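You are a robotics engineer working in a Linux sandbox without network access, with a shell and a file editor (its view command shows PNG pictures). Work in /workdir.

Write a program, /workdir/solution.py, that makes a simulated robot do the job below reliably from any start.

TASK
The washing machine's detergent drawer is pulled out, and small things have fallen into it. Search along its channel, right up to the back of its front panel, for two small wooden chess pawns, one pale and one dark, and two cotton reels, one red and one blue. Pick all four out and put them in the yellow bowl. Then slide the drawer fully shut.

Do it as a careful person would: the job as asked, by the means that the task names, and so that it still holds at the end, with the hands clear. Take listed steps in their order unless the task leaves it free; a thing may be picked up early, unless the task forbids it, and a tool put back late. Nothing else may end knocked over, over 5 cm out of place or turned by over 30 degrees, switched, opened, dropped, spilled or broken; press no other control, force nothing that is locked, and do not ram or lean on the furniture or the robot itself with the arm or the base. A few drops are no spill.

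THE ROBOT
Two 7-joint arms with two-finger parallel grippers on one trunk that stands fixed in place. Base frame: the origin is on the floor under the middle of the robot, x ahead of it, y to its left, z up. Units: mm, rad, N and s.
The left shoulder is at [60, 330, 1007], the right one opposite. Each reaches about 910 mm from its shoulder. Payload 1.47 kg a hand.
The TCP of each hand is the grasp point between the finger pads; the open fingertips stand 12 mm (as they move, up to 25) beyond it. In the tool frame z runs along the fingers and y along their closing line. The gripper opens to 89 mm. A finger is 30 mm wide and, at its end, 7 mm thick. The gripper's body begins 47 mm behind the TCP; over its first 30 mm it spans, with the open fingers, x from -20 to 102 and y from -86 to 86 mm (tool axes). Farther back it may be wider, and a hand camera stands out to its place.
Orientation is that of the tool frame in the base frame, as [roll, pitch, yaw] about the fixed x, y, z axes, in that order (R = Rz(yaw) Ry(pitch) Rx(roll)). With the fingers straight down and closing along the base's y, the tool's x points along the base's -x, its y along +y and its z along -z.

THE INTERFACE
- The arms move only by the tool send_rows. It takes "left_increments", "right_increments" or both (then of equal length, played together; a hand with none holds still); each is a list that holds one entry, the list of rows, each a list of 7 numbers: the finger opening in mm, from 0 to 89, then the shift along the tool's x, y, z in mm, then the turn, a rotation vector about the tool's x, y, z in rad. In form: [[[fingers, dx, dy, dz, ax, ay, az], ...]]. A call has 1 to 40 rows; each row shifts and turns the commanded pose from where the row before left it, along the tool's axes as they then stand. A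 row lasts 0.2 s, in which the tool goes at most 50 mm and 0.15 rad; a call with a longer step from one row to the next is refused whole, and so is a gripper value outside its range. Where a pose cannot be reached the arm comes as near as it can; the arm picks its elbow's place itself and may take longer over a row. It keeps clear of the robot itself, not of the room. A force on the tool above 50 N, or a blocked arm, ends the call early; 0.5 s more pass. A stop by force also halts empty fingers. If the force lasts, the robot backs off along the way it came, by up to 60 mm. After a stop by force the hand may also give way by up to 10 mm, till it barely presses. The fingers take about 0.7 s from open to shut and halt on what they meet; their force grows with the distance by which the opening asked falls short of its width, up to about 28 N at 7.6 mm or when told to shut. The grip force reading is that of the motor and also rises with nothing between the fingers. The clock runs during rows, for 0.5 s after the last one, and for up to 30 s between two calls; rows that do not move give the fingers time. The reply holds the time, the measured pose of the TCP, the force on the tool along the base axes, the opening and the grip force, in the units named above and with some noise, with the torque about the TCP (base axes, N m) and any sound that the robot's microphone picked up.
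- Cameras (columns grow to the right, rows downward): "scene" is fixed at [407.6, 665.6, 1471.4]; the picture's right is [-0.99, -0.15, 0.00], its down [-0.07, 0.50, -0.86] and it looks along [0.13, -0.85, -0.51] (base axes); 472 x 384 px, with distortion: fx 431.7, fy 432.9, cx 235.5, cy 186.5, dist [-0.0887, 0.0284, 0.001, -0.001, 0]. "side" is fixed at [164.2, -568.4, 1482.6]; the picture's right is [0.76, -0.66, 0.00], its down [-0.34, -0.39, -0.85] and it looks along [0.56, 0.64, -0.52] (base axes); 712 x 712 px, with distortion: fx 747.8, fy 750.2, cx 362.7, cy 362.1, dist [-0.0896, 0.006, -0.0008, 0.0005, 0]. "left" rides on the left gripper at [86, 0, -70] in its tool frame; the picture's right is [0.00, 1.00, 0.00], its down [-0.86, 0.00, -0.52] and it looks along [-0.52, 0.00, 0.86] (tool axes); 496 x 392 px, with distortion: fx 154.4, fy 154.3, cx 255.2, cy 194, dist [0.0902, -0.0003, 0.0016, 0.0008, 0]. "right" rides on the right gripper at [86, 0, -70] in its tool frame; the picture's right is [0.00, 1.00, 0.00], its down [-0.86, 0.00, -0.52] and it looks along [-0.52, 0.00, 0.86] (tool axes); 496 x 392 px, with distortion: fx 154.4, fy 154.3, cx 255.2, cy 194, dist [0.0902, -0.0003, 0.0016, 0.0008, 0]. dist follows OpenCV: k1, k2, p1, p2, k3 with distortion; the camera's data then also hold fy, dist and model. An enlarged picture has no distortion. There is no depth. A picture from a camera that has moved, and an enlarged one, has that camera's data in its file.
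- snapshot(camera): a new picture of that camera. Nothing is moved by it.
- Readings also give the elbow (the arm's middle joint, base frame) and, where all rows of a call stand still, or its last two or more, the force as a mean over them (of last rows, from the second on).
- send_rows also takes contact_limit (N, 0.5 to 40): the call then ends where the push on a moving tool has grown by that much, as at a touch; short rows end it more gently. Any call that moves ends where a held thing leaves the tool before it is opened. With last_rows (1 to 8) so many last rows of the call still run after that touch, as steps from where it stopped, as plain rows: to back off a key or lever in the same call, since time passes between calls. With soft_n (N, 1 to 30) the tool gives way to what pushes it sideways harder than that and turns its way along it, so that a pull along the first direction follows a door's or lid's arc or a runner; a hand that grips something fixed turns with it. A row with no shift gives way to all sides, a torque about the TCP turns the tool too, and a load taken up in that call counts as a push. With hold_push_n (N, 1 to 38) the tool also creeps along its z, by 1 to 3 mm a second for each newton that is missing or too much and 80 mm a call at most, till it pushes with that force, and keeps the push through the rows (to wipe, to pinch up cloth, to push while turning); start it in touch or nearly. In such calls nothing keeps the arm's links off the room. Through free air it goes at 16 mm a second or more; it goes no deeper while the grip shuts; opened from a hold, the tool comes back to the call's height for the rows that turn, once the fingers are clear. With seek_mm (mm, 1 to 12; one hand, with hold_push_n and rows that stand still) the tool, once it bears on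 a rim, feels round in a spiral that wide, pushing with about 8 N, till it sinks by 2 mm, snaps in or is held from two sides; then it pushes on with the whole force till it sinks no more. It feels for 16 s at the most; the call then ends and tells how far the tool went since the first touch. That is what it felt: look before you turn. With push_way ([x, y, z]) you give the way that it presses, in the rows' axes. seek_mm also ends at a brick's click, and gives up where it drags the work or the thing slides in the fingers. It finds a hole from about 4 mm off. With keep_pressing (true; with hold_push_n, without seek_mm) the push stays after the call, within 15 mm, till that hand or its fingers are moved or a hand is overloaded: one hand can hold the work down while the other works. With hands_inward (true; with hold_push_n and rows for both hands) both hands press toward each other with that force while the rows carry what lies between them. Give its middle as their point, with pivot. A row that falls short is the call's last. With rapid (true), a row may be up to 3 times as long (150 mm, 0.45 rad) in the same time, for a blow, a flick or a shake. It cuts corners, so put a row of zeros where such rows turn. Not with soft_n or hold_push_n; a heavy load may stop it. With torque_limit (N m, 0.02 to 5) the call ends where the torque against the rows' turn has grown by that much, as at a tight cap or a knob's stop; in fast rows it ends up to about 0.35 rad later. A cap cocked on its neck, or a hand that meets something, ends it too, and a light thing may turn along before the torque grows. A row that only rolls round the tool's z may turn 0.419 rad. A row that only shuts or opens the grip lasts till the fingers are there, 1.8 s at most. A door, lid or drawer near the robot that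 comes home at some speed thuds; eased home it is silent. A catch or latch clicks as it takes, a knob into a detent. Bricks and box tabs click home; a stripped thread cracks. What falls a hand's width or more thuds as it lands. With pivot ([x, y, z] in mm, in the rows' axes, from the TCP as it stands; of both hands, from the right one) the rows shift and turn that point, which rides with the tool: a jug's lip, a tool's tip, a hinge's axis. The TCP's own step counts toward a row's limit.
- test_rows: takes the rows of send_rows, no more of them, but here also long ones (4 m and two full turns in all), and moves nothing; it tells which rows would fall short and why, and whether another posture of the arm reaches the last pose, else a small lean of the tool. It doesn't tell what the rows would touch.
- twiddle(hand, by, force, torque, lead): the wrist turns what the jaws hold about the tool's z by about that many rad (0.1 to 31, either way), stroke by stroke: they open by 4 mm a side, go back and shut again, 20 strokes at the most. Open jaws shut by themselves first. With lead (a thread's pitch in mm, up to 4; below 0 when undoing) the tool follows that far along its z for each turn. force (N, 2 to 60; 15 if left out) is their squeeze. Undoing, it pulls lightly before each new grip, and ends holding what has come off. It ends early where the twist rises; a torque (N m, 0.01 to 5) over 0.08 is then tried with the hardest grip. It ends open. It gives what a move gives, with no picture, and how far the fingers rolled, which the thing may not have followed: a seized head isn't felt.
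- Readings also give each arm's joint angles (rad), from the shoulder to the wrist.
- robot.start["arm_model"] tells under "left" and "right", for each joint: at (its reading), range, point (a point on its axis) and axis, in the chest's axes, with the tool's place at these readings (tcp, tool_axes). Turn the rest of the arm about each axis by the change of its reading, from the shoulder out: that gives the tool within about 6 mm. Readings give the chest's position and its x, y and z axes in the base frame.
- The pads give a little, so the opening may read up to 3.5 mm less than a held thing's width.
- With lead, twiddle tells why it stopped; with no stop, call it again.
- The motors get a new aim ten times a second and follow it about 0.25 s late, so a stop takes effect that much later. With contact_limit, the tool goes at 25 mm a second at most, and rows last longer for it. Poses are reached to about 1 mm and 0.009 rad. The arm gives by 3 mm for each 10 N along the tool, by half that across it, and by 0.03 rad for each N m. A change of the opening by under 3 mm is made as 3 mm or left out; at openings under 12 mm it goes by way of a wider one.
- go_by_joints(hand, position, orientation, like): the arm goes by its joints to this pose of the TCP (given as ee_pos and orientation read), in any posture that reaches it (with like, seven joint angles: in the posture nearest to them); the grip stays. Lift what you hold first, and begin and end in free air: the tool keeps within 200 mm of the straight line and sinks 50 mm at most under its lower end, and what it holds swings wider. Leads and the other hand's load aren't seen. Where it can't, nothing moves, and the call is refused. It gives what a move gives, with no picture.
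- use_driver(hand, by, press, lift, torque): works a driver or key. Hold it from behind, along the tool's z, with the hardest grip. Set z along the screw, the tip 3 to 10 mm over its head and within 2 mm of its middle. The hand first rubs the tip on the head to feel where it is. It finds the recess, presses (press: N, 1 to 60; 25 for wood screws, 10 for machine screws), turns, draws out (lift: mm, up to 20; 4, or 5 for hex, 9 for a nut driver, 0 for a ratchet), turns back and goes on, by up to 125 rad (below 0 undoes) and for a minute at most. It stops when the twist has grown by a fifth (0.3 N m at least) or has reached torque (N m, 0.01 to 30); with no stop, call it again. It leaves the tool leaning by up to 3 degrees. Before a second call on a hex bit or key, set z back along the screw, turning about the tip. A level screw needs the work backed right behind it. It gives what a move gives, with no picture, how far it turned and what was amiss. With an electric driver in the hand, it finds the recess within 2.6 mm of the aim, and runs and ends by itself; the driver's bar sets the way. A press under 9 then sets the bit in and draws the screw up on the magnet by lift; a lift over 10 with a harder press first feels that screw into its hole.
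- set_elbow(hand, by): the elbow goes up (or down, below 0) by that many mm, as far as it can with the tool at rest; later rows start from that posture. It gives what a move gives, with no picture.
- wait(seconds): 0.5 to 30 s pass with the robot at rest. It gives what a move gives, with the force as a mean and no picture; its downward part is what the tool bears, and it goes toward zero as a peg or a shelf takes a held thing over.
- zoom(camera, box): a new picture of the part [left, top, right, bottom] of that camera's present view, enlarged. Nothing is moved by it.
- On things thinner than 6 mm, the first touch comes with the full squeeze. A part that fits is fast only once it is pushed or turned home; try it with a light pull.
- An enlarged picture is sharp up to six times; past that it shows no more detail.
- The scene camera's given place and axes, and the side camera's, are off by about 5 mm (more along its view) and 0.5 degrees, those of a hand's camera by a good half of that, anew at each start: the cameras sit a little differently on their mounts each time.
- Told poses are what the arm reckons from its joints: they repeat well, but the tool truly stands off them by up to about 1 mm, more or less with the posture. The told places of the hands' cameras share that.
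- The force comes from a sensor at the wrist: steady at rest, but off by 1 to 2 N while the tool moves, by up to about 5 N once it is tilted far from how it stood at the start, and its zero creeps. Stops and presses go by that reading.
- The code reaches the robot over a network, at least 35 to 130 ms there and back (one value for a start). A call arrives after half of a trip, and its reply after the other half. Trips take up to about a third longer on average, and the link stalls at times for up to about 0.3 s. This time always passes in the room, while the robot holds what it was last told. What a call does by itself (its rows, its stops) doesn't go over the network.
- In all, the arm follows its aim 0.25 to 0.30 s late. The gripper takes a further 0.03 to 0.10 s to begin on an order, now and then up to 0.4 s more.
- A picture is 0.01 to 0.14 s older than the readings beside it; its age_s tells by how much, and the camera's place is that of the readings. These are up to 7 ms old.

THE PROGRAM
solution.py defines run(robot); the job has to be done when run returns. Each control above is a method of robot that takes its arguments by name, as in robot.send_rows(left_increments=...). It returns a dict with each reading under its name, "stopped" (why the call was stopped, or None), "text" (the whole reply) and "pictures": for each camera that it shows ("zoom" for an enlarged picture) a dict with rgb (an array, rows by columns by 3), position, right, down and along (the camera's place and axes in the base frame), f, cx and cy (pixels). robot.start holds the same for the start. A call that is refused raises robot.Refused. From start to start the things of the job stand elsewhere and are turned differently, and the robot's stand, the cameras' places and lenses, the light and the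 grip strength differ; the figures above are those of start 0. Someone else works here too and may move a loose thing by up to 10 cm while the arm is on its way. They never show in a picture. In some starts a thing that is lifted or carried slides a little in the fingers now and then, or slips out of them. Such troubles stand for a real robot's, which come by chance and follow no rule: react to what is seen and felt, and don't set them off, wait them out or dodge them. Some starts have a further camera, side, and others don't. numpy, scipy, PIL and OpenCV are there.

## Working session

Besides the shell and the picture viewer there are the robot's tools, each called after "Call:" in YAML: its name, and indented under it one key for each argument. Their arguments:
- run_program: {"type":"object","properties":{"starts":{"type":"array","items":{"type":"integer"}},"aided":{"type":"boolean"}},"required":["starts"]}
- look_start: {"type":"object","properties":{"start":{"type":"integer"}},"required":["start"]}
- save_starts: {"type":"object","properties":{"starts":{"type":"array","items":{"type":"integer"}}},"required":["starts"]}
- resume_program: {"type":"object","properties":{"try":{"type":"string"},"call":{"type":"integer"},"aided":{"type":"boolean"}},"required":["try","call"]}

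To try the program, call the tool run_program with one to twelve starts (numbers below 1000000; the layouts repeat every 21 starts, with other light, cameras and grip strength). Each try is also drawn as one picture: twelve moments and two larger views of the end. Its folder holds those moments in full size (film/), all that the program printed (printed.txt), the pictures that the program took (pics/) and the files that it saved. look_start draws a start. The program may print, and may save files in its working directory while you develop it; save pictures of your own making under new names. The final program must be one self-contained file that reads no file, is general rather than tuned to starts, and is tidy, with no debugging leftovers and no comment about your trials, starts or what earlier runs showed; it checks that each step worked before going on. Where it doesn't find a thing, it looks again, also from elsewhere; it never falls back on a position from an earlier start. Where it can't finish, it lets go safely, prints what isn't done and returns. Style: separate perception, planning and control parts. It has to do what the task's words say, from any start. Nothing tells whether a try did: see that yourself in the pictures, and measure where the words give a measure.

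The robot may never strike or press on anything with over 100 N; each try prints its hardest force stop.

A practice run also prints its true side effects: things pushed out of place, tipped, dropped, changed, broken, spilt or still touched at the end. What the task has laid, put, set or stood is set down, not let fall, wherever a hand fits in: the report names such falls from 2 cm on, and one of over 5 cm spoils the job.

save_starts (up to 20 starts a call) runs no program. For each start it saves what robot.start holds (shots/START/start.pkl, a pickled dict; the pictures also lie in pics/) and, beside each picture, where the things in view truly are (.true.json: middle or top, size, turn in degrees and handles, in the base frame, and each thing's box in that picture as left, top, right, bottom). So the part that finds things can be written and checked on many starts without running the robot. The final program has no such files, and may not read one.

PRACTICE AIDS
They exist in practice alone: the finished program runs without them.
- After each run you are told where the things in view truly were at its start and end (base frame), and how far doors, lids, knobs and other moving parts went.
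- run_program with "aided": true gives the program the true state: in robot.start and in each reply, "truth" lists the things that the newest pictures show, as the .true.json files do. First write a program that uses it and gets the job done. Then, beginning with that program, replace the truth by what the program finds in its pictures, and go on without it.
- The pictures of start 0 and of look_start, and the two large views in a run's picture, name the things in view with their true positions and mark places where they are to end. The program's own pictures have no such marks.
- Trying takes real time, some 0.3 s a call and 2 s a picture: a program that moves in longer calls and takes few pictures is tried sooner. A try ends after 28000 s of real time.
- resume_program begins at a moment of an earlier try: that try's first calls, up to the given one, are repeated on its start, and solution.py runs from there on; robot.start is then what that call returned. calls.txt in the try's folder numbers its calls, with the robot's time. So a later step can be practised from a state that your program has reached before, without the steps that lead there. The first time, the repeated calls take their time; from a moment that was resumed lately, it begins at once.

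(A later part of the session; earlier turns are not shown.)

```bash
cd /workdir && cat src/d_plan.py
```

```text
# =============================================================================
# Planning
# =============================================================================

class Relief:
    """The height of everything near one place. The hand always comes straight down."""

    CELL, SIZE = 0.5, 960

    def __init__(self, around, drawer, bowl, items):
        self.around, self.grown = around, {}
        self.to_cells = turn(drawer.heading)[:, :2] / self.CELL
        steps = (np.arange(self.SIZE) - self.SIZE // 2) * self.CELL
        u, v, _ = drawer.to_own(around)
        self.heights = furniture_height(*np.meshgrid(u + steps, v + steps, indexing="ij"),
                                        drawer, bowl).astype(np.float32)
        for item in items:
            if apart(item.middle, around) < 190:
                points = item.surface(0.35)
                np.maximum.at(self.heights.reshape(-1), self.cells(points), points[:, 2])

    def strides(self, offsets):
        return np.rint(offsets @ self.to_cells).astype(int) @ (self.SIZE, 1)

    def cells(self, points):
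        return self.strides(points - self.around) + (self.SIZE + 1) * (self.SIZE // 2)

    def lowest(self, points, places, clearance):
        """For each place, the least z to which the points may be lowered there."""
        if clearance not in self.grown:
            size = 2 * round(clearance / self.CELL) + 1
            disc = cv2.getStructuringElement(cv2.MORPH_ELLIPSE, (size, size))
            self.grown[clearance] = cv2.dilate(self.heights, disc) + min(clearance, 2.0)
        under = self.grown[clearance].take(self.cells(places)[:, None] + self.strides(points), mode="clip")
        return (under - points[:, 2].astype(np.float32)).max(axis=1)

    def lowest_hand(self, axes, gap, places, clearance):
        return np.maximum(self.lowest(finger_points(gap) @ axes.T, places, clearance),
                          self.lowest(body_points(gap) @ axes.T, places, clearance + 2))


def furniture_height(u, v, drawer, bowl):
    """The height of the drawer, the worktop and the bowl at (u, v)."""
    z = np.full(np.shape(u), CHANNEL_FLOOR)
    z[(u >= 0) & (np.abs(v) <= CHANNEL_HALF + WALL_THICK)
      & ((u <= CHANNEL_START) | (np.abs(v) >= CHANNEL_HALF))] = WALL_TOP
    z[(u >= -PANEL_THICK) & (u <= 0) & (v >= PANEL_SIDES[0]) & (v <= PANEL_SIDES[1])] = PANEL_TOP
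    z[u >= drawer.edge] = WORKTOP
    centre = drawer.to_own(bowl)
    radius = np.hypot(u - centre[0], v - centre[1])
    return np.where(radius <= BOWL_INSIDE[-1, 0], WORKTOP + np.interp(radius, *BOWL_INSIDE.T), z)


@dataclass(frozen=True)
class Grasp:
    pose: Pose
    opening: float
    width: float
    clearance: float
    bite: float     # how far the gripped spot lies inside the pads' edges
    merit: float

    @property
    def firm(self):
        return self.bite >= 6.0 and self.clearance >= 2.0 and self.width > 15


def grip_sites(item, headings):
    """Where an item can be pinched: (spot, width, useful depth, tool headings, worth)."""
    def along(height):
        return item.foot + item.axis * height

    reel = item.profile is REEL
    if item.upright:
        if reel:
            return [(along(45), 30.0, 20.0, headings, 0.0)]
        return [(along(24.3), 18.0, 13.0, headings, 0.0), (along(32), 14.0, 6.0, headings, -1.0)]
    lie = bearing(item.axis)

    def near(offset, spread):
        turned = [lie + offset + k * np.pi + d for k in range(-2, 3) for d in (-spread, 0, spread)]
        return [h for h in turned if headings[0] <= h <= headings[-1]]

    if reel:
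        return [(along(24), 28.0, 12.0, near(0, 0.12), 0.0),
                (along(12), 29.0, 12.0, near(0, 0.12), -1.0),
                (along(36), 29.0, 12.0, near(0, 0.12), -1.0),
                (along(24), 48.0, 12.0, near(np.pi / 2, 0.1), -1.0)]
    return [(along(4), 26.0, 11.0, near(0, 0.2), 0.0), (along(24.3), 18.0, 8.0, near(0, 0.2), -0.5),
            (along(20), 40.0, 8.0, near(np.pi / 2, 0.1), -3.0)]


def plan_grasps(item, relief, headings, pitches, best_heading, best_pitch):
    """Grasps that fit, the best first: deep, centred and with room round the fingers."""
    grasps = []
    offsets = np.arange(-18, 18.1, 1.5)
    for clearance in (4.0, 3.0, 2.0, 1.5):
        for spot, width, depth, site_headings, worth in grip_sites(item, headings):
            opening, tip = width + 2 * clearance + 1.5, fingertip(width)
            for heading in site_headings:
                for pitch in pitches:
                    axes = Pose(spot, heading, pitch).axes
                    wanted = spot - axes[:, 2] * (tip - depth) + offsets[:, None] * axes[:, 0]
                    floor = relief.lowest_hand(axes, opening, wanted, clearance) + tip - fingertip(opening)
                    places = np.column_stack([wanted[:, :2], np.maximum(wanted[:, 2], floor)])
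                    x, _, z = ((spot - places) @ axes).T
                    bite = np.minimum(PAD_HALF - np.abs(x), tip - z)
                    merit = (np.minimum(bite, 9) + 0.15 * (tip - z) - 0.08 * np.abs(x) + worth
                             - 6 / clearance - 1.5 * abs(heading - best_heading)
                             - 2.5 * abs(pitch - best_pitch))
                    k = np.argmax(merit)
                    if bite[k] >= 2.5:
                        grasps.append(Grasp(Pose(places[k], heading, pitch), opening, width,
                                            clearance, bite[k], merit[k]))
        if clearance <= 3 and any(g.bite >= 8 for g in grasps):
            break
    return sorted(grasps, key=lambda g: -g.merit)


def plan_drags(item, others, drawer, relief, headings):
    """Ways to draw an item out into the open with the shut fingertips on its top.

    The relief must not hold the item itself. Each way is (touching pose, shift), the best first.
    """
    spots = grid(item.middle, 18, 18, 2, drawer.heading)
    u, v, _ = drawer.to_own(spots).T
    way = np.linalg.norm(spots - item.middle, axis=1)
    reach = np.ptp(drawer.to_own(item.surface(4.0)), axis=0) / 2
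    cramped = (np.maximum(reach[0] + 21 - u, 0) + 0.6 * np.maximum(u - (drawer.edge - 36), 0)
               + np.maximum(np.abs(v) - (CHANNEL_HALF - reach[1] - 21), 0))
    for other in others:
        cramped += np.maximum(38 - np.linalg.norm(spots - other.middle, axis=1), 0)
    shift = spots[np.argmin(cramped + 0.3 * way + 100 * (way < 6))] - item.middle

    points = item.surface(1.0)
    top = points[points[:, 2] > points[:, 2].max() - 0.4]
    flat, forward = item.upright and item.profile is REEL, shift / np.linalg.norm(shift)
    wanted = top.mean(axis=0) - 8 * forward * flat
    spots = wanted[None]
    if flat:    # touched ahead of its middle, a standing reel would tip rather than slide
        offsets = grid(np.zeros(3), 10, 10, 2, drawer.heading)
        spots = top.mean(axis=0) + offsets[(np.linalg.norm(offsets, axis=1) < 11) & (offsets @ forward < 1)]
    drags = []
    for heading in headings:
        for pitch in (0.0, 0.3, 0.45, 0.6, 0.75):
            axes = Pose(wanted, heading, pitch).axes
            for x in ([PAD_HALF] if pitch else [-9, -5, 0, 5, 9]):
                places = spots - axes @ (x, 0, fingertip(0))
                for clearance in (4.0, 2.0):
                    floor = np.max([relief.lowest_hand(axes, 0, places + share * shift, clearance)
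                                    for share in (0, 0.5, 1)], axis=0)
                    cost = (np.linalg.norm(spots - wanted, axis=1) + (2 if flat else 10) * pitch
                            + 0.15 * abs(x) + 3 * abs(heading - drawer.heading) - 2 * clearance)
                    cost[floor > places[:, 2] - 1] = np.inf
                    if np.isfinite(cost.min()):
                        drags.append((cost.min(), Pose(places[cost.argmin()], heading, pitch)))
    return [(pose, shift) for _, pose in sorted(drags, key=lambda d: d[0])]


def place_in_bowl(item, contents, bowl, heading):
    """Where an item should go so that the fingers fit in for the rest: pawns in one file, reels in another."""
    ahead = -1 if any(other.profile is item.profile for other in contents) else 1
    return bowl + turn(heading) @ ((17 * ahead, 17, 0) if item.profile is REEL else (15 * ahead, -25, 0))


def plan_setting_down(held, release_gap, ways, wanted, relief, blocked):
    """Poses that set the held item down in the bowl, the lowest and roomiest first.

    The item is given in the tool frame, the ways are poses over the bowl's middle,
    and blocked lists (spot, height) where the hand has stopped short before.
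    """
    plans = []
    for way in ways:
        spots = grid(way.position, 42, 42, 3, way.heading)
        spots = spots[apart(spots, way.position) < 43]
        item = held.moved(way.axes, np.zeros(3))
        points, places = item.surface(3.0), spots - item.middle
        rest = relief.lowest(points, places, 0.0)
        z = np.maximum(rest, relief.lowest_hand(way.axes, release_gap, places, 2.0))
        height = z + points[:, 2].min() - BOWL_FLOOR
        for spot, least in blocked:
            height = np.maximum(height, least * (apart(spots, spot) < 13))
        crowding = sum(np.minimum(relief.lowest(points, places, room) - 2 - rest, 15) for room in (2.0, 5.0))
        cost = (height + 0.3 * (z - rest) + 0.1 * crowding + 0.6 * apart(spots, wanted)
                + 6 * way.pitch + 20 * min(1 - abs(item.axis[2]), abs(item.axis[2])))
        ahead = (spots - way.position) @ level(way.heading)
        for k in {np.argmin(cost + 1000 * (ahead > reach)) for reach in (45, 10, -12)}:
            plans.append((cost[k], replace(way, position=np.append(places[k, :2], z[k]))))
    return [pose for _, pose in sorted(plans, key=lambda plan: plan[0])]


def grid(centre, half_u, half_v, step, heading):
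    u, v = np.meshgrid(np.arange(-half_u, half_u + 0.1, step), np.arange(-half_v, half_v + 0.1, step))
    return centre + np.column_stack([u.ravel(), v.ravel(), 0 * u.ravel()]) @ turn(heading).T


def lifted(pose, gap, held=None):
    """The pose straight over this one in which the hand and its load pass over everything."""
    points = [finger_points(gap), body_points(gap)] + ([held.surface(4.0)] if held else [])
    return pose.at_height(WORKTOP + BOWL_HEIGHT + 20 - (np.vstack(points) @ pose.axes[2]).min())


def at_panel(drawer, pitch, past):
    """The pose in which the shut fingertips stand that far past the front of the drawer's panel."""
    ahead = (finger_points(0) @ Pose(UP, 0.0, pitch).axes[0]).max()
    return Pose(drawer.to_base((past - PANEL_THICK - ahead, 0, PANEL_TOP - 8)), drawer.heading, pitch)
```

```bash
cd /workdir && cat src/e_control.py; cat mk.sh lg.sh src/z_dev.py
```

```text
# =============================================================================
# Control
# =============================================================================

class Arm:
    """One arm, moved along straight lines that start and end gently."""

    ROW_TIME, MOST_ROWS, TURN_SPEED = 0.2, 38, 0.6

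    def __init__(self, robot, hand):
        self.robot, self.hand = robot, hand
        self.side = 1.0 if hand == "left" else -1.0
        self.shoulder = (np.array(robot.start["chest position"])
                         + robot.start["arm_model"][hand]["point"][0])
        self.heading = 0.0
        self.take(robot.start)
        self.asked_gap = min(self.gap, 89.0)

    def take(self, reply):
        self.position = np.array(reply[f"{self.hand}_ee_pos"], float)
        self.axes = Rotation.from_euler("xyz", reply[f"{self.hand}_orientation"]).as_matrix()
        self.gap = reply[f"{self.hand}_finger_gap"]
        self.force = np.array(reply[f"{self.hand}_contact_force"], float)
        change = bearing(self.axes[:, 1]) - np.pi / 2 - self.heading
        self.heading += (change + np.pi) % (2 * np.pi) - np.pi
        return reply.get("stopped")

    @property
    def pose(self):
        pitch = np.arctan2(self.axes[:, 2] @ level(self.heading), -self.axes[2, 2])
        return Pose(self.position, self.heading, float(pitch))

    def rows_through(self, poses):
        rows, position, axes = [], self.position, self.axes
        for pose in poses:
            rows.append([float(self.asked_gap), *((pose.position - position) @ axes).tolist(),
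                         *Rotation.from_matrix(axes.T @ pose.axes).as_rotvec().tolist()])
            position, axes = pose.position, pose.axes
        return rows

    def send(self, rows, **limits):
        return self.take(self.robot.send_rows(**{f"{self.hand}_increments": [rows]}, **limits))

    def still(self, count):
        return [[float(self.asked_gap), 0, 0, 0, 0, 0, 0]] * count

    @staticmethod
    def between(start, end, shares):
        return [Pose(start.position + s * (end.position - start.position),
                     start.heading + s * (end.heading - start.heading),
                     start.pitch + s * (end.pitch - start.pitch)) for s in shares]

    def reaches(self, *poses):
        """Whether the arm can go through these poses from where it is."""
        stops = [self.pose, *poses]
        path = [p for a, b in zip(stops, stops[1:]) for p in self.between(a, b, (0.25, 0.5, 0.75, 1))]
        reply = self.robot.test_rows(**{f"{self.hand}_increments": [self.rows_through(path)]})
        return "fall short" not in reply["text"]

    def move(self, goal, speed=200.0, touch=None):
        """Go straight to the goal. Returns why the move was stopped, or None."""
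        start = self.pose
        swing = np.hypot(goal.heading - start.heading, goal.pitch - start.pitch)
        seconds = max(np.linalg.norm(goal.position - start.position) / speed, swing / self.TURN_SPEED)
        count = int((1.0 if touch else 1.5) * seconds / self.ROW_TIME) + 1
        s = np.arange(1, count + 1) / count
        rows = self.rows_through(self.between(start, goal, s if touch else s * s * (3 - 2 * s)))
        limits = {"contact_limit": touch} if touch else {}
        for first in range(0, count, self.MOST_ROWS):
            last = first + self.MOST_ROWS >= count
            stopped = self.send(rows[first:first + self.MOST_ROWS] + self.still(2 * last), **limits)
            if stopped:
                return stopped
        return None

    def go(self, goal, speed=200.0, within=3.0):
        """Move through free air and correct what is left over. Returns whether it got there."""
        for _ in range(3):
            if self.move(goal, speed):
                return False
            askew = Rotation.from_matrix(self.axes.T @ goal.axes).magnitude()
            if np.linalg.norm(goal.position - self.position) < within and askew < 0.012 * within + 0.004:
                return True
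        return bool(np.linalg.norm(goal.position - self.position) < 2 * within + 1 and askew < 0.06)

    def stroke(self, direction, steps):
        """Go along a direction by these lengths, one to a row."""
        self.send(self.rows_through([self.pose.shifted(direction * d) for d in np.cumsum(steps)]) + self.still(2))

    def grip(self, gap):
        self.asked_gap = gap
        self.send(self.still(4))


class Eye:
    """The camera on an arm's hand."""

    def __init__(self, robot, arm):
        self.robot, self.arm = robot, arm
        self.lens = robot.start["pictures"][arm.hand]
        view = View(self.lens)
        self.mount, self.mount_axes = (view.position - arm.position) @ arm.axes, arm.axes.T @ view.axes
        self.mount_error = np.zeros(6)

    def go(self, position, heading, pitch):
        """Take the camera, not the TCP, to a position."""
        pose = Pose(position, heading, pitch)
        self.arm.go(pose.shifted(-pose.axes @ self.mount), within=10)

    def look(self, centre, radius):
        """An enlarged view of a level circle."""
        circle = centre + radius * np.array([level(a) for a in np.linspace(0, 2 * np.pi, 24)])
        local = ((circle - self.arm.position) @ self.arm.axes - self.mount) @ self.mount_axes
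        flat = np.clip(local[:, :2] / np.maximum(local[:, 2:], 1), -1.6, 1.6)
        flat *= 1 + self.lens["dist"][0] * np.sum(flat ** 2, axis=1, keepdims=True)
        size = np.array(self.lens["rgb"].shape[1::-1]) - 1
        pixels = np.clip(flat * self.lens["f"] + (self.lens["cx"], self.lens["cy"]), 0, size)
        half = size / 2 * np.clip((np.ptp(pixels, axis=0) / size).max(), 1 / 6, 1)
        middle = np.clip((pixels.min(axis=0) + pixels.max(axis=0)) / 2, half, size - half)
        box = [int(round(x)) for x in (*(middle - half), *(middle + half))]
        return View(self.robot.zoom(camera=self.arm.hand, box=box)["pictures"]["zoom"]).correct(self.mount_error)


#!/bin/bash
cd /workdir; cat src/{a_head,b_shapes,c1_see,c2_items,d_plan,e_control,f_job}.py > final.py
cp final.py solution.py; for x in "$@"; do cat src/$x.py >> solution.py; done
python -c "import ast;ast.parse(open('solution.py').read())" && wc -l final.py
#!/bin/bash
# short log: lg.sh RUN
for d in /workdir/runs/$1_start*; do echo "== $(basename $d)"; grep -v '^\.\.\.' $d/printed.txt | grep -v -E '\] (survey|channel)|heard: thud' | sed -E 's/(  plan [-0-9.]+ z[0-9]+;)+/+/' | awk '/\] bowl/ && !/UNSEEN/{last=$0; next} /shut gap/ && last{print last; last=""} {print}' | cut -c1-170; done


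# ---- development logging (not part of the final program) ----
import pickle as _pk, time as _tm
_N = [0]; _JOB = [None]; _T = [0]; _TXT = ['']
def _log(*a): print(f'[{_T[0]:.0f}]', *a)
def _own(p):
    d = _JOB[0].drawer
    return np.round(d.to_own(p) if d else p).astype(int).tolist()
def _wrap(cls, name, after=None, before=None):
    f = getattr(cls, name)
    def g(self, *a, **k):
        if before: before(self, *a, **k)
        r = f(self, *a, **k)
        if after: after(self, r, *a, **k)
        return r
    setattr(cls, name, g)
def _items(r): return ' '.join(f'{n[:4]}{_own(i.middle)}t{np.degrees(np.arccos(np.clip(i.axis[2],-1,1))):.0f}'.replace(' ', '') for n, i in r.items())
def _take(s, r, reply):
    _T[0] = reply.get('time', 0); t = reply.get('text', ''); _TXT[0] = t[t.find('(row'):][:70] if 'out of reach' in t else ''
    if r and 'as much as was asked' not in r: _log('  STOP', r[:130], s.gap)
    if 'heard' in reply.get('text', ''): _log('  ', reply['text'][reply['text'].index('heard'):].splitlines()[0])
def _look(s, v, centre, radius):
    j = _JOB[0]
    _pk.dump(dict(pic=dict(rgb=v.rgb.astype('u1'), f=v.focal, cx=v.centre[0], cy=v.centre[1], position=v.told_position, right=v.told_axes[:, 0], down=v.told_axes[:, 1], along=v.told_axes[:, 2]),
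                  error=s.mount_error, centre=centre, radius=radius, bowl=j.bowl, drawer=j.drawer and (j.drawer.origin, j.drawer.heading, j.drawer.edge), time=_T[0]), open(f'{_N[0]:02d}_v.pkl', 'wb')); _N[0] += 1
_wrap(Job, '__init__', before=lambda s, r: _JOB.__setitem__(0, s))
_wrap(Arm, 'take', _take); _wrap(Eye, 'look', _look)
_wrap(Arm, 'go', lambda s, r, goal, *a, **k: r or _log('  NOT THERE', s.hand, np.round(goal.position - s.position, 1), round(goal.heading - s.heading, 2), _TXT[0]))
_wrap(Job, 'survey', lambda s, r, *a: _log('survey', _N[0], np.round(getattr(r, 'origin', r)).tolist()))
_wrap(Job, 'measure_drawer', lambda s, r, *a: _log(s.arm.hand, 'drawer', np.round(s.drawer.to_base((29.7, 2.2, 0))[:2], 1), round(np.degrees(s.drawer.heading), 1), round(s.drawer.edge, 1), 'cal', np.round(s.eye.mount_error * [1, 1, 1, 300, 300, 300], 1)))
_wrap(Job, 'search_channel', lambda s, r, *a: _log('channel', _N[0], round(s.drawer.edge, 1), _items(r)))
_wrap(Job, 'search_worktop', lambda s, r, *a: _log('WORKTOP', _N[0], _items(r)))
_wrap(Job, 'look_into_bowl', lambda s, r, *a: _log('bowl', _N[0], _own(s.bowl), _items(s.contents), 'UNSEEN' * (len(s.contents) - len(s.in_sight))))
_wrap(Job, 'pick', lambda s, r, i, g: _log('pick' if r else 'PICK FAILED', i.name, f'h{np.degrees(g.pose.heading-s.drawer.heading):.0f} p{np.degrees(g.pose.pitch):.0f} c{g.clearance} w{g.width} b{g.bite:.1f}', s.arm.gap))
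_wrap(Job, 'descend', lambda s, r, p, *a, **k: r or _log('  BLOCKED', np.round(s.arm.position - p.position, 1), s.arm.force))
_wrap(Job, 'drag', lambda s, r, i, *a: r and _log('drag', i.name))
_wrap(Job, 'jog_drawer', lambda s, r: _log('JOG'))
_wrap(Job, 'let_go', before=lambda s: s.held and _log('  set', _own(s.arm.position + s.arm.axes @ s.held.middle), 'low %.1f' % ((s.held.surface(3) @ s.arm.axes[2]).min() + s.arm.position[2] - BOWL_FLOOR), 'p%.2f h%.2f' % (s.arm.pose.pitch, s.arm.heading), s.arm.gap, s.arm.force))
_psd = plan_setting_down
def plan_setting_down(*a):
    if a[-1]: _log('  blocked at', _own(a[-1][-1][0]), round(a[-1][-1][1]))
    return _psd(*a)
def _mv(s, r, goal, speed=200, touch=None):
    if touch == 3 and speed == 4: _log('  shut gap %.1f' % ((goal.position - s.position) @ level(goal.heading) - 3), bool(r))
_wrap(Arm, 'move', _mv)
_run = run
def run(robot):
    try: _run(robot)
    except Exception:
        import traceback; print('CRASH', traceback.format_exc())
    print('.' * 2500)
```

```bash
cd /workdir && cat src/f_job.py
```

```text
# =============================================================================
# The job
# =============================================================================

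# Where the left hand's camera looks into the drawer from, in the drawer's frame:
# (position, heading, pitch). For the right hand they are mirrored.
MEASURING_VIEWS = [((0, 0, 1180), 0.1, -0.2), ((50, -130, 1085), 1.5, 0.0), ((0, 90, 1085), -0.5, 0.0)]
CHANNEL_VIEWS = [((20, -80, 1085), 0.5, 0.0), ((20, 80, 1085), -0.1, 0.0)]
DEEP_VIEWS = [((-90, 40, 1060), 0.0, 0.45), ((-90, -40, 1060), 0.2, 0.45)]


class Job:
    def __init__(self, robot):
        self.eyes = [Eye(robot, Arm(robot, hand)) for hand in ("left", "right")]
        self.eye, self.arm = self.eyes[0], self.eyes[0].arm
        self.drawer = self.drawn_out = self.bowl = None
        self.contents = {}      # the items in the bowl as they were last seen or set down, by name
        self.in_sight = set()   # the names of those that the last look into the bowl showed
        self.held = None        # the item between the fingers, in the tool frame
        self.slipped = None     # the name of an item that has just slipped out of them
        self.tries = Counter()
        self.shut = False

    @property
    def missing(self):
        return [name for name in PROFILES if name not in self.contents]

    def do(self):
        self.drawer = self.survey("the drawer", (400, 0, WALL_TOP), 0.0,
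                                  lambda view, centre: find_drawer_roughly(view, centre, 330))
        self.bowl = self.survey("the yellow bowl", (700, 0, WORKTOP), 0.45,
                                lambda view, centre: find_bowl([view], centre, 400))
        self.choose_arm()
        self.measure_drawer()
        self.empty_drawer()
        self.shut_drawer()

    # ---- finding one's way -------------------------------------------------

    def survey(self, what, centre, pitch, finder):
        """Look over the room ahead with either hand, from one place after another, till something shows."""
        for ahead, aside, look_aside in ((290, -160, 0), (360, -20, 250), (200, -200, 0), (420, -200, 0)):
            for eye in self.eyes:
                arm = eye.arm
                arm.go(Pose(arm.shoulder + (ahead, aside * arm.side, 210), 0.0, pitch), within=10)
                middle = centre + np.array([0, look_aside * arm.side, 0])
                found = finder(eye.look(middle, 330), middle)
                if found is not None:
                    return found
        raise Trouble(f"{what} was not found")

    def choose_arm(self):
        """Work with the nearer arm and take the other out of its way."""
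        self.eye, idle = sorted(self.eyes, key=lambda eye: apart(eye.arm.shoulder, self.bowl)
                                + 0.3 * apart(eye.arm.shoulder, self.drawer.origin))
        self.arm, idle = self.eye.arm, idle.arm
        idle.go(Pose(idle.shoulder + (230, 50 * idle.side, 275), 0.6 * idle.side, 0.0), within=10)

    def drawer_views(self, stations, radius, u=58):
        views = []
        for position, heading, pitch in stations:
            self.eye.go(self.drawer.to_base(np.multiply(position, (1, self.arm.side, 1))),
                        self.drawer.heading + heading * self.arm.side, pitch)
            views.append(self.eye.look(self.drawer.to_base((u, 0, WALL_TOP - 10)), radius))
        return views

    def measure_drawer(self):
        """Find how the hand's camera sits on its mount, and with that exactly where the drawer is."""
        stations = MEASURING_VIEWS + CHANNEL_VIEWS
        for first in range(4):
            views = self.drawer_views(stations[first:] + stations[:first], 140, u=70)
            error = calibrate(views, self.drawer)
            if error is None:
                continue
            self.eye.mount_error = error
            views = [view.correct(error) for view in views]
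            drawer = find_drawer(views, self.drawer.middle, *find_worktop_edge(views, self.drawer.middle))
            if drawer:
                self.drawer = self.drawn_out = drawer
                return
        raise Trouble("the drawer could not be measured")

    def search_channel(self, names):
        """The named items that are in the channel. Notes if the drawer has slid."""
        views = self.drawer_views(CHANNEL_VIEWS, 95)
        drawer = find_drawer(views, self.drawer.middle, self.drawer.heading, self.drawer.edge_point)
        if drawer and abs(drawer.edge - self.drawer.edge) > 2.2:
            self.drawer = self.drawn_out.slid_in(self.drawn_out.edge - drawer.edge)
        items = find_in_channel(names, views, self.drawer)
        if len(items) < len(names):
            items = find_in_channel(names, views + self.drawer_views(DEEP_VIEWS, 95, u=85), self.drawer)
        return items

    def views_round(self, centre, radius, asides=(50, -50)):
        """Views of a part of the worktop, from as steeply above as the arm reaches."""
        outward, views = bearing(centre - self.arm.shoulder), []
        for aside in asides:
            for back, pitch in ((40, 0.0), (40, 0.3), (50, 0.6), (70, 0.8), (130, 0.8), (230, 0.8)):
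                pose = Pose(centre + turn(outward) @ (-back, aside, 0), outward + 0.35 * self.arm.side, pitch)
                pose = pose.at_height(WORKTOP + 220)
                if self.arm.reaches(pose):
                    self.arm.go(pose, within=10)
                    break
            views.append(self.eye.look(centre + 30 * UP, radius))
        return views

    def bowl_is_at(self, bowl):
        shift, self.bowl = bowl - self.bowl, bowl
        self.contents = {name: item.moved(np.eye(3), shift) for name, item in self.contents.items()}

    def look_into_bowl(self, strays=()):
        """Find the bowl anew and what lies in it, with a second look if something does not show."""
        for radius in (105, 220, 105, 350, 105):
            views = self.views_round(self.bowl, radius)
            bowl = find_bowl(views, self.bowl, radius)
            if bowl is not None:
                close = apart(bowl, self.bowl) < 25 and radius < 200
                self.bowl_is_at(bowl)
                if close:
                    break
        else:
            raise Trouble("the yellow bowl was lost from sight")
        names = sorted({*self.contents, *strays})
        items = find_items(names, views, in_bowl(self.bowl))
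        if len(items) < len(names):
            items = find_items(names, views + self.views_round(self.bowl, 105, (140, -140)), in_bowl(self.bowl))
        self.contents.update(items)
        self.in_sight = set(items)

    def search_worktop(self, names):
        """Named items that have fallen on the worktop, along the way to the bowl or beside it."""
        first, across = self.drawer.edge_point + 120 * level(self.drawer.heading), level(self.drawer.heading + np.pi / 2)
        for aside in (0, -220, 220):
            for centre in (first + WORKTOP * UP + aside * across, self.bowl + aside * across):
                place = on_worktop(self.drawer, self.bowl)
                for name, item in find_items(names, self.views_round(centre, 190), place).items():
                    items = find_items(names, self.views_round(item.middle - 20 * UP, 80), place)
                    if name in items:
                        return items
        return {}

    # ---- taking the items out ----------------------------------------------

    def empty_drawer(self):
        for _ in range(80):
            items = self.search_channel(self.missing or list(PROFILES))
            self.not_in_bowl(items)
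            slipped, self.slipped = self.slipped, None
            if slipped in self.missing and slipped not in items:
                self.recover([slipped])
            elif items:
                self.work_in_channel(items)
            elif not self.recover([name for name in PROFILES if name not in self.in_sight]):
                if not self.missing:
                    return
                self.tries["search"] += 1
                if self.tries["search"] == 2:
                    break
        raise Trouble("something could not be found or reached")

    def not_in_bowl(self, names):
        self.contents = {name: item for name, item in self.contents.items() if name not in names}
        self.in_sight -= set(names)

    def work_in_channel(self, items):
        """One step: take what can be gripped firmly, or else make an item easier to grip."""
        headings = self.drawer.heading + np.radians(np.arange(-90, 91, 7.5))
        grasps = []
        for item in items.values():
            failures = self.tries[item.name, "grasp"]
            found = plan_grasps(item, Relief(item.middle, self.drawer, self.bowl, items.values()), headings,
                                np.radians(np.arange(-10, 46, 5)), self.drawer.heading + 0.5 * np.sin(2 * failures), 0.3)
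            grasps += [(grasp.merit + 4 * (item.profile is PAWN) - 2 * failures, item, grasp) for grasp in found[:15]]
        grasps = [pair for _, *pair in sorted(grasps, key=lambda entry: -entry[0])]
        if self.fetch([(item, grasp) for item, grasp in grasps
                       if grasp.firm and self.tries[item.name, "grasp"] < 3 + self.tries[item.name, "drag"]]):
            return
        if any(self.drag(item, items.values()) for item in items.values() if self.tries[item.name, "drag"] < 8):
            return
        deep = any(self.drawer.to_own(item.middle)[0] > self.drawer.edge - 32 for item in items.values())
        if deep and self.tries["jog"] < 24:
            self.jog_drawer()
        elif not self.fetch([(item, grasp) for item, grasp in grasps if self.tries[item.name, "grasp"] < 10]):
            raise Trouble("the fingers cannot get at the " + " or the ".join(items))

    def recover(self, names):
        """Look for these in the bowl, then on the worktop. Returns whether it went to fetch one from there."""
        if names:
            self.look_into_bowl(names)
        strays = [name for name in names if name not in self.in_sight]
        items = self.search_worktop(strays) if strays else {}
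        self.not_in_bowl(items)
        for item in items.values():
            way, failures = self.reaching_for(item.middle), self.tries[item.name, "grasp"]
            if way is None or failures >= 10:
                continue
            grasps = plan_grasps(item, Relief(item.middle, self.drawer, self.bowl, items.values()),
                                 np.sort(way.heading + self.arm.side * np.arange(-0.6, 2.6, 0.15)),
                                 way.pitch + np.arange(0, 0.5, 0.12),
                                 way.heading + 0.5 * np.sin(2 * failures), way.pitch + 0.1)
            if self.fetch([(item, grasp) for grasp in grasps[:60]]):
                return True
        return False

    def fetch(self, candidates):
        """Try to bring an item to the bowl with the first grasp in reach. Returns whether there was one."""
        for item, grasp in candidates:
            if self.arm.reaches(lifted(grasp.pose, grasp.opening), grasp.pose):
                self.tries[item.name, "grasp"] += 1
                if self.pick(item, grasp) and self.hover_over_bowl(grasp.width):
                    self.set_in_bowl(grasp.width)
                    self.look_into_bowl([item.name])
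                return True
        return False

    def descend(self, pose, gap, short_by=0.0):
        """Come straight down on a pose, feeling the way for the last part. Returns whether nothing was met."""
        arm = self.arm
        arm.asked_gap = gap
        if not (arm.go(lifted(pose, gap)) and arm.go(pose.at_height(min(arm.position[2], pose.position[2] + 55)),
                                                    speed=100, within=0.6)):
            return False
        goal = pose.shifted(short_by * UP)
        arm.move(goal, speed=20, touch=5)
        return bool(np.linalg.norm(arm.position - goal.position) < 2.5)

    def rise(self):
        self.arm.move(lifted(self.arm.pose, round(self.arm.gap), self.held), speed=120)

    def still_holding(self):
        if self.held and self.arm.gap < 6:
            print(f"The {self.held.name} has slipped out of the fingers.")
            self.slipped, self.held = self.held.name, None
        return self.held is not None

    def pick(self, item, grasp):
        arm = self.arm
        if self.descend(grasp.pose, grasp.opening):
            arm.grip(0.0)
            if max(grasp.width - 7, 8) < arm.gap < grasp.width + 3:
                held = item.moved(arm.axes.T, -arm.axes.T @ arm.position)
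                self.held = held.moved(np.eye(3), -held.middle * (0, 1, 0))
            else:
                arm.grip(grasp.opening)
        self.rise()
        return self.still_holding()

    def drag(self, item, items):
        """Draw an item away from the walls with a fingertip on its top. Returns whether there was a way to."""
        arm, others = self.arm, [other for other in items if other is not item]
        ways = plan_drags(item, others, self.drawer, Relief(item.middle, self.drawer, self.bowl, others),
                          self.drawer.heading + np.radians(np.arange(-90, 91, 15)))
        for pose, shift in ways[:12]:
            if arm.reaches(lifted(pose, 0), pose):
                self.tries[item.name, "drag"] += 1
                if self.descend(pose, 0.0, short_by=6) and arm.move(pose.shifted(-5 * UP), speed=4, touch=2):
                    pressing = pose.at_height(arm.position[2] - 0.8)
                    arm.move(pressing, speed=10)
                    arm.move(pressing.shifted(shift), speed=8, touch=10)
                self.rise()
                return True
        return False

    def jog_drawer(self):
        """Bring what is under the worktop forward: nudge the drawer in under it, and ease the drawer out again."""
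        arm, drawer, stroke = self.arm, self.drawer, 45
        self.tries["jog"] += 1
        for steps, pitch in (((20, 40, 50, 14, 4), 0.5), ((20, 40, 50, 14, 4), 0.2), ((35, 45, 10), 0.2)):
            start = at_panel(drawer, pitch, stroke - sum(steps))
            if arm.reaches(lifted(start, 0), start, at_panel(drawer, pitch, stroke)):
                break
        if self.descend(start, 0.0):
            arm.stroke(level(drawer.heading), steps)
            arm.move(arm.pose.shifted(-15 * level(drawer.heading)))
        self.rise()
        hook = Pose(drawer.to_base((stroke + 24, 0, PANEL_TOP + 12)), drawer.heading, 0.2)
        if self.descend(hook, 0.0):
            arm.move(replace(hook, position=self.drawn_out.to_base((10.5, 0, PANEL_TOP + 12))), speed=25, touch=38)
            arm.move(arm.pose.shifted(10 * level(drawer.heading)), speed=40)
        self.rise()

    # ---- putting them in the bowl ------------------------------------------

    def reaching_for(self, point):
        """The steepest pose, over a point of the worktop, from which the hand gets down to it, or None."""
        heading = bearing(point - self.arm.shoulder) + 0.35 * self.arm.side
        for pitch in np.arange(0, 1.25, 0.1):
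            pose = Pose(point, heading, float(pitch))
            if self.arm.reaches(pose.at_height(WORKTOP + 130), pose.at_height(WORKTOP + 35)):
                return pose
        return None

    def hover_over_bowl(self, gap):
        """Carry the item over the bowl and see that the bowl is still there. Returns whether it is still held."""
        arm = self.arm
        inland = self.drawer.edge + 30 - self.drawer.to_own(arm.position)[0]
        if inland > 0:
            arm.move(arm.pose.shifted(inland * level(self.drawer.heading)), speed=100)
        for _ in range(4):
            if not self.still_holding():
                return False
            way = self.reaching_for(self.bowl - 12 * level(bearing(self.bowl - arm.shoulder)))
            if way is None:
                raise Trouble("the bowl is out of reach")
            arm.move(lifted(way, gap, self.held), speed=100)
            if not self.still_holding():
                return False
            bowl = find_bowl([self.eye.look(self.bowl + BOWL_HEIGHT * UP, 110)], self.bowl, 30)
            if bowl is not None and apart(bowl, self.bowl) < 25:
                if apart(bowl, self.bowl) > 4:
                    self.bowl_is_at(bowl)
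                return True
            self.look_into_bowl()
        raise Trouble("the bowl is not where it was seen")

    def set_in_bowl(self, gap):
        """From over the bowl, lower the held item till it rests on a free spot, and let go."""
        arm, over, blocked = self.arm, self.arm.pose, []
        ways = [Pose(self.bowl, over.heading + swing * arm.side, over.pitch + more)
                for swing in (0, 0.45, 0.9) for more in (0, 0.1, 0.2, 0.3)]
        wanted = place_in_bowl(self.held, self.contents.values(), self.bowl, over.heading)
        relief = Relief(self.bowl, self.drawer, self.bowl, self.contents.values())
        for enough in (12, 14, 17, 20, 24, 28, 34, 40):
            plans = plan_setting_down(self.held, gap + 6, ways, wanted, relief, blocked)
            pose = next((plan for plan in plans
                         if arm.reaches(lifted(plan, gap, self.held), plan.shifted(-6 * UP))), None)
            if pose is None:
                raise Trouble("the hand does not reach into the bowl")
            if arm.go(lifted(pose, gap, self.held), speed=100, within=1.5) and self.still_holding():
                arm.move(pose.shifted(-6 * UP), speed=20, touch=3)
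            if not self.still_holding():
                return self.rise()
            item = self.held.moved(arm.axes, arm.position)
            height = item.surface(3.0)[:, 2].min() - BOWL_FLOOR
            if height < enough or arm.position[2] < pose.position[2] + 4 and height < 40:
                self.contents[item.name] = item
                return self.let_go()
            blocked.append((pose.position + pose.axes @ self.held.middle, height))
            self.rise()
        raise Trouble("there is no room in the bowl")

    def let_go(self):
        self.held = None
        self.arm.grip(min(self.arm.gap + 7, 89.0))
        self.rise()

    # ---- the end -----------------------------------------------------------

    def shut_drawer(self):
        """Push the panel home, and feel that it has stayed flush with the machine."""
        arm, drawer, pitch = self.arm, self.drawer, 0.5
        travel = drawer.edge + SHUT_SETBACK + PANEL_THICK
        if not self.descend(at_panel(drawer, pitch, -20), 0.0):
            raise Trouble("the hand did not get in front of the drawer")
        arm.move(at_panel(drawer, pitch, travel - 10), speed=25, touch=38)
        home, proud = at_panel(drawer, pitch, travel), np.inf
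        for force, beyond in ((30, 11), (40, 14), (40, 14)):
            arm.move(at_panel(drawer, pitch, travel + beyond), speed=5, touch=force)
            arm.move(arm.pose.shifted(-10 * level(drawer.heading)), speed=40)
            arm.move(at_panel(drawer, pitch, travel + 3), speed=4, touch=3)
            before, proud = proud, (home.position - arm.position) @ level(drawer.heading)
            self.shut = proud < 1.8 or (proud < 4 and abs(proud - before) < 0.6)
            if self.shut:
                break
        arm.move(arm.pose.shifted(-60 * level(drawer.heading)), speed=100)
        self.rise()
        if not self.shut:
            raise Trouble("the drawer will not go home")

    def stop_safely(self):
        """Set down whatever is held where the hand is, and lift the hand clear."""
        if self.still_holding():
            self.arm.move(self.arm.pose.at_height(CHANNEL_FLOOR + 20), speed=25, touch=3)
            self.let_go()
        elif self.arm.position[2] < WORKTOP + BOWL_HEIGHT:
            self.rise()

    def left_undone(self):
        return [f"the {name} is not in the bowl" for name in self.missing] + ["the drawer is not shut"] * (not self.shut)


def run(robot):
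    job = Job(robot)
    try:
        job.do()
        print("Done: both pawns and both reels are in the bowl, and the drawer is shut.")
    except (Trouble, robot.Refused) as trouble:
        job.stop_safely()
        print(f"Stopped, because {trouble}. Not done: {'; '.join(job.left_undone())}.")
```

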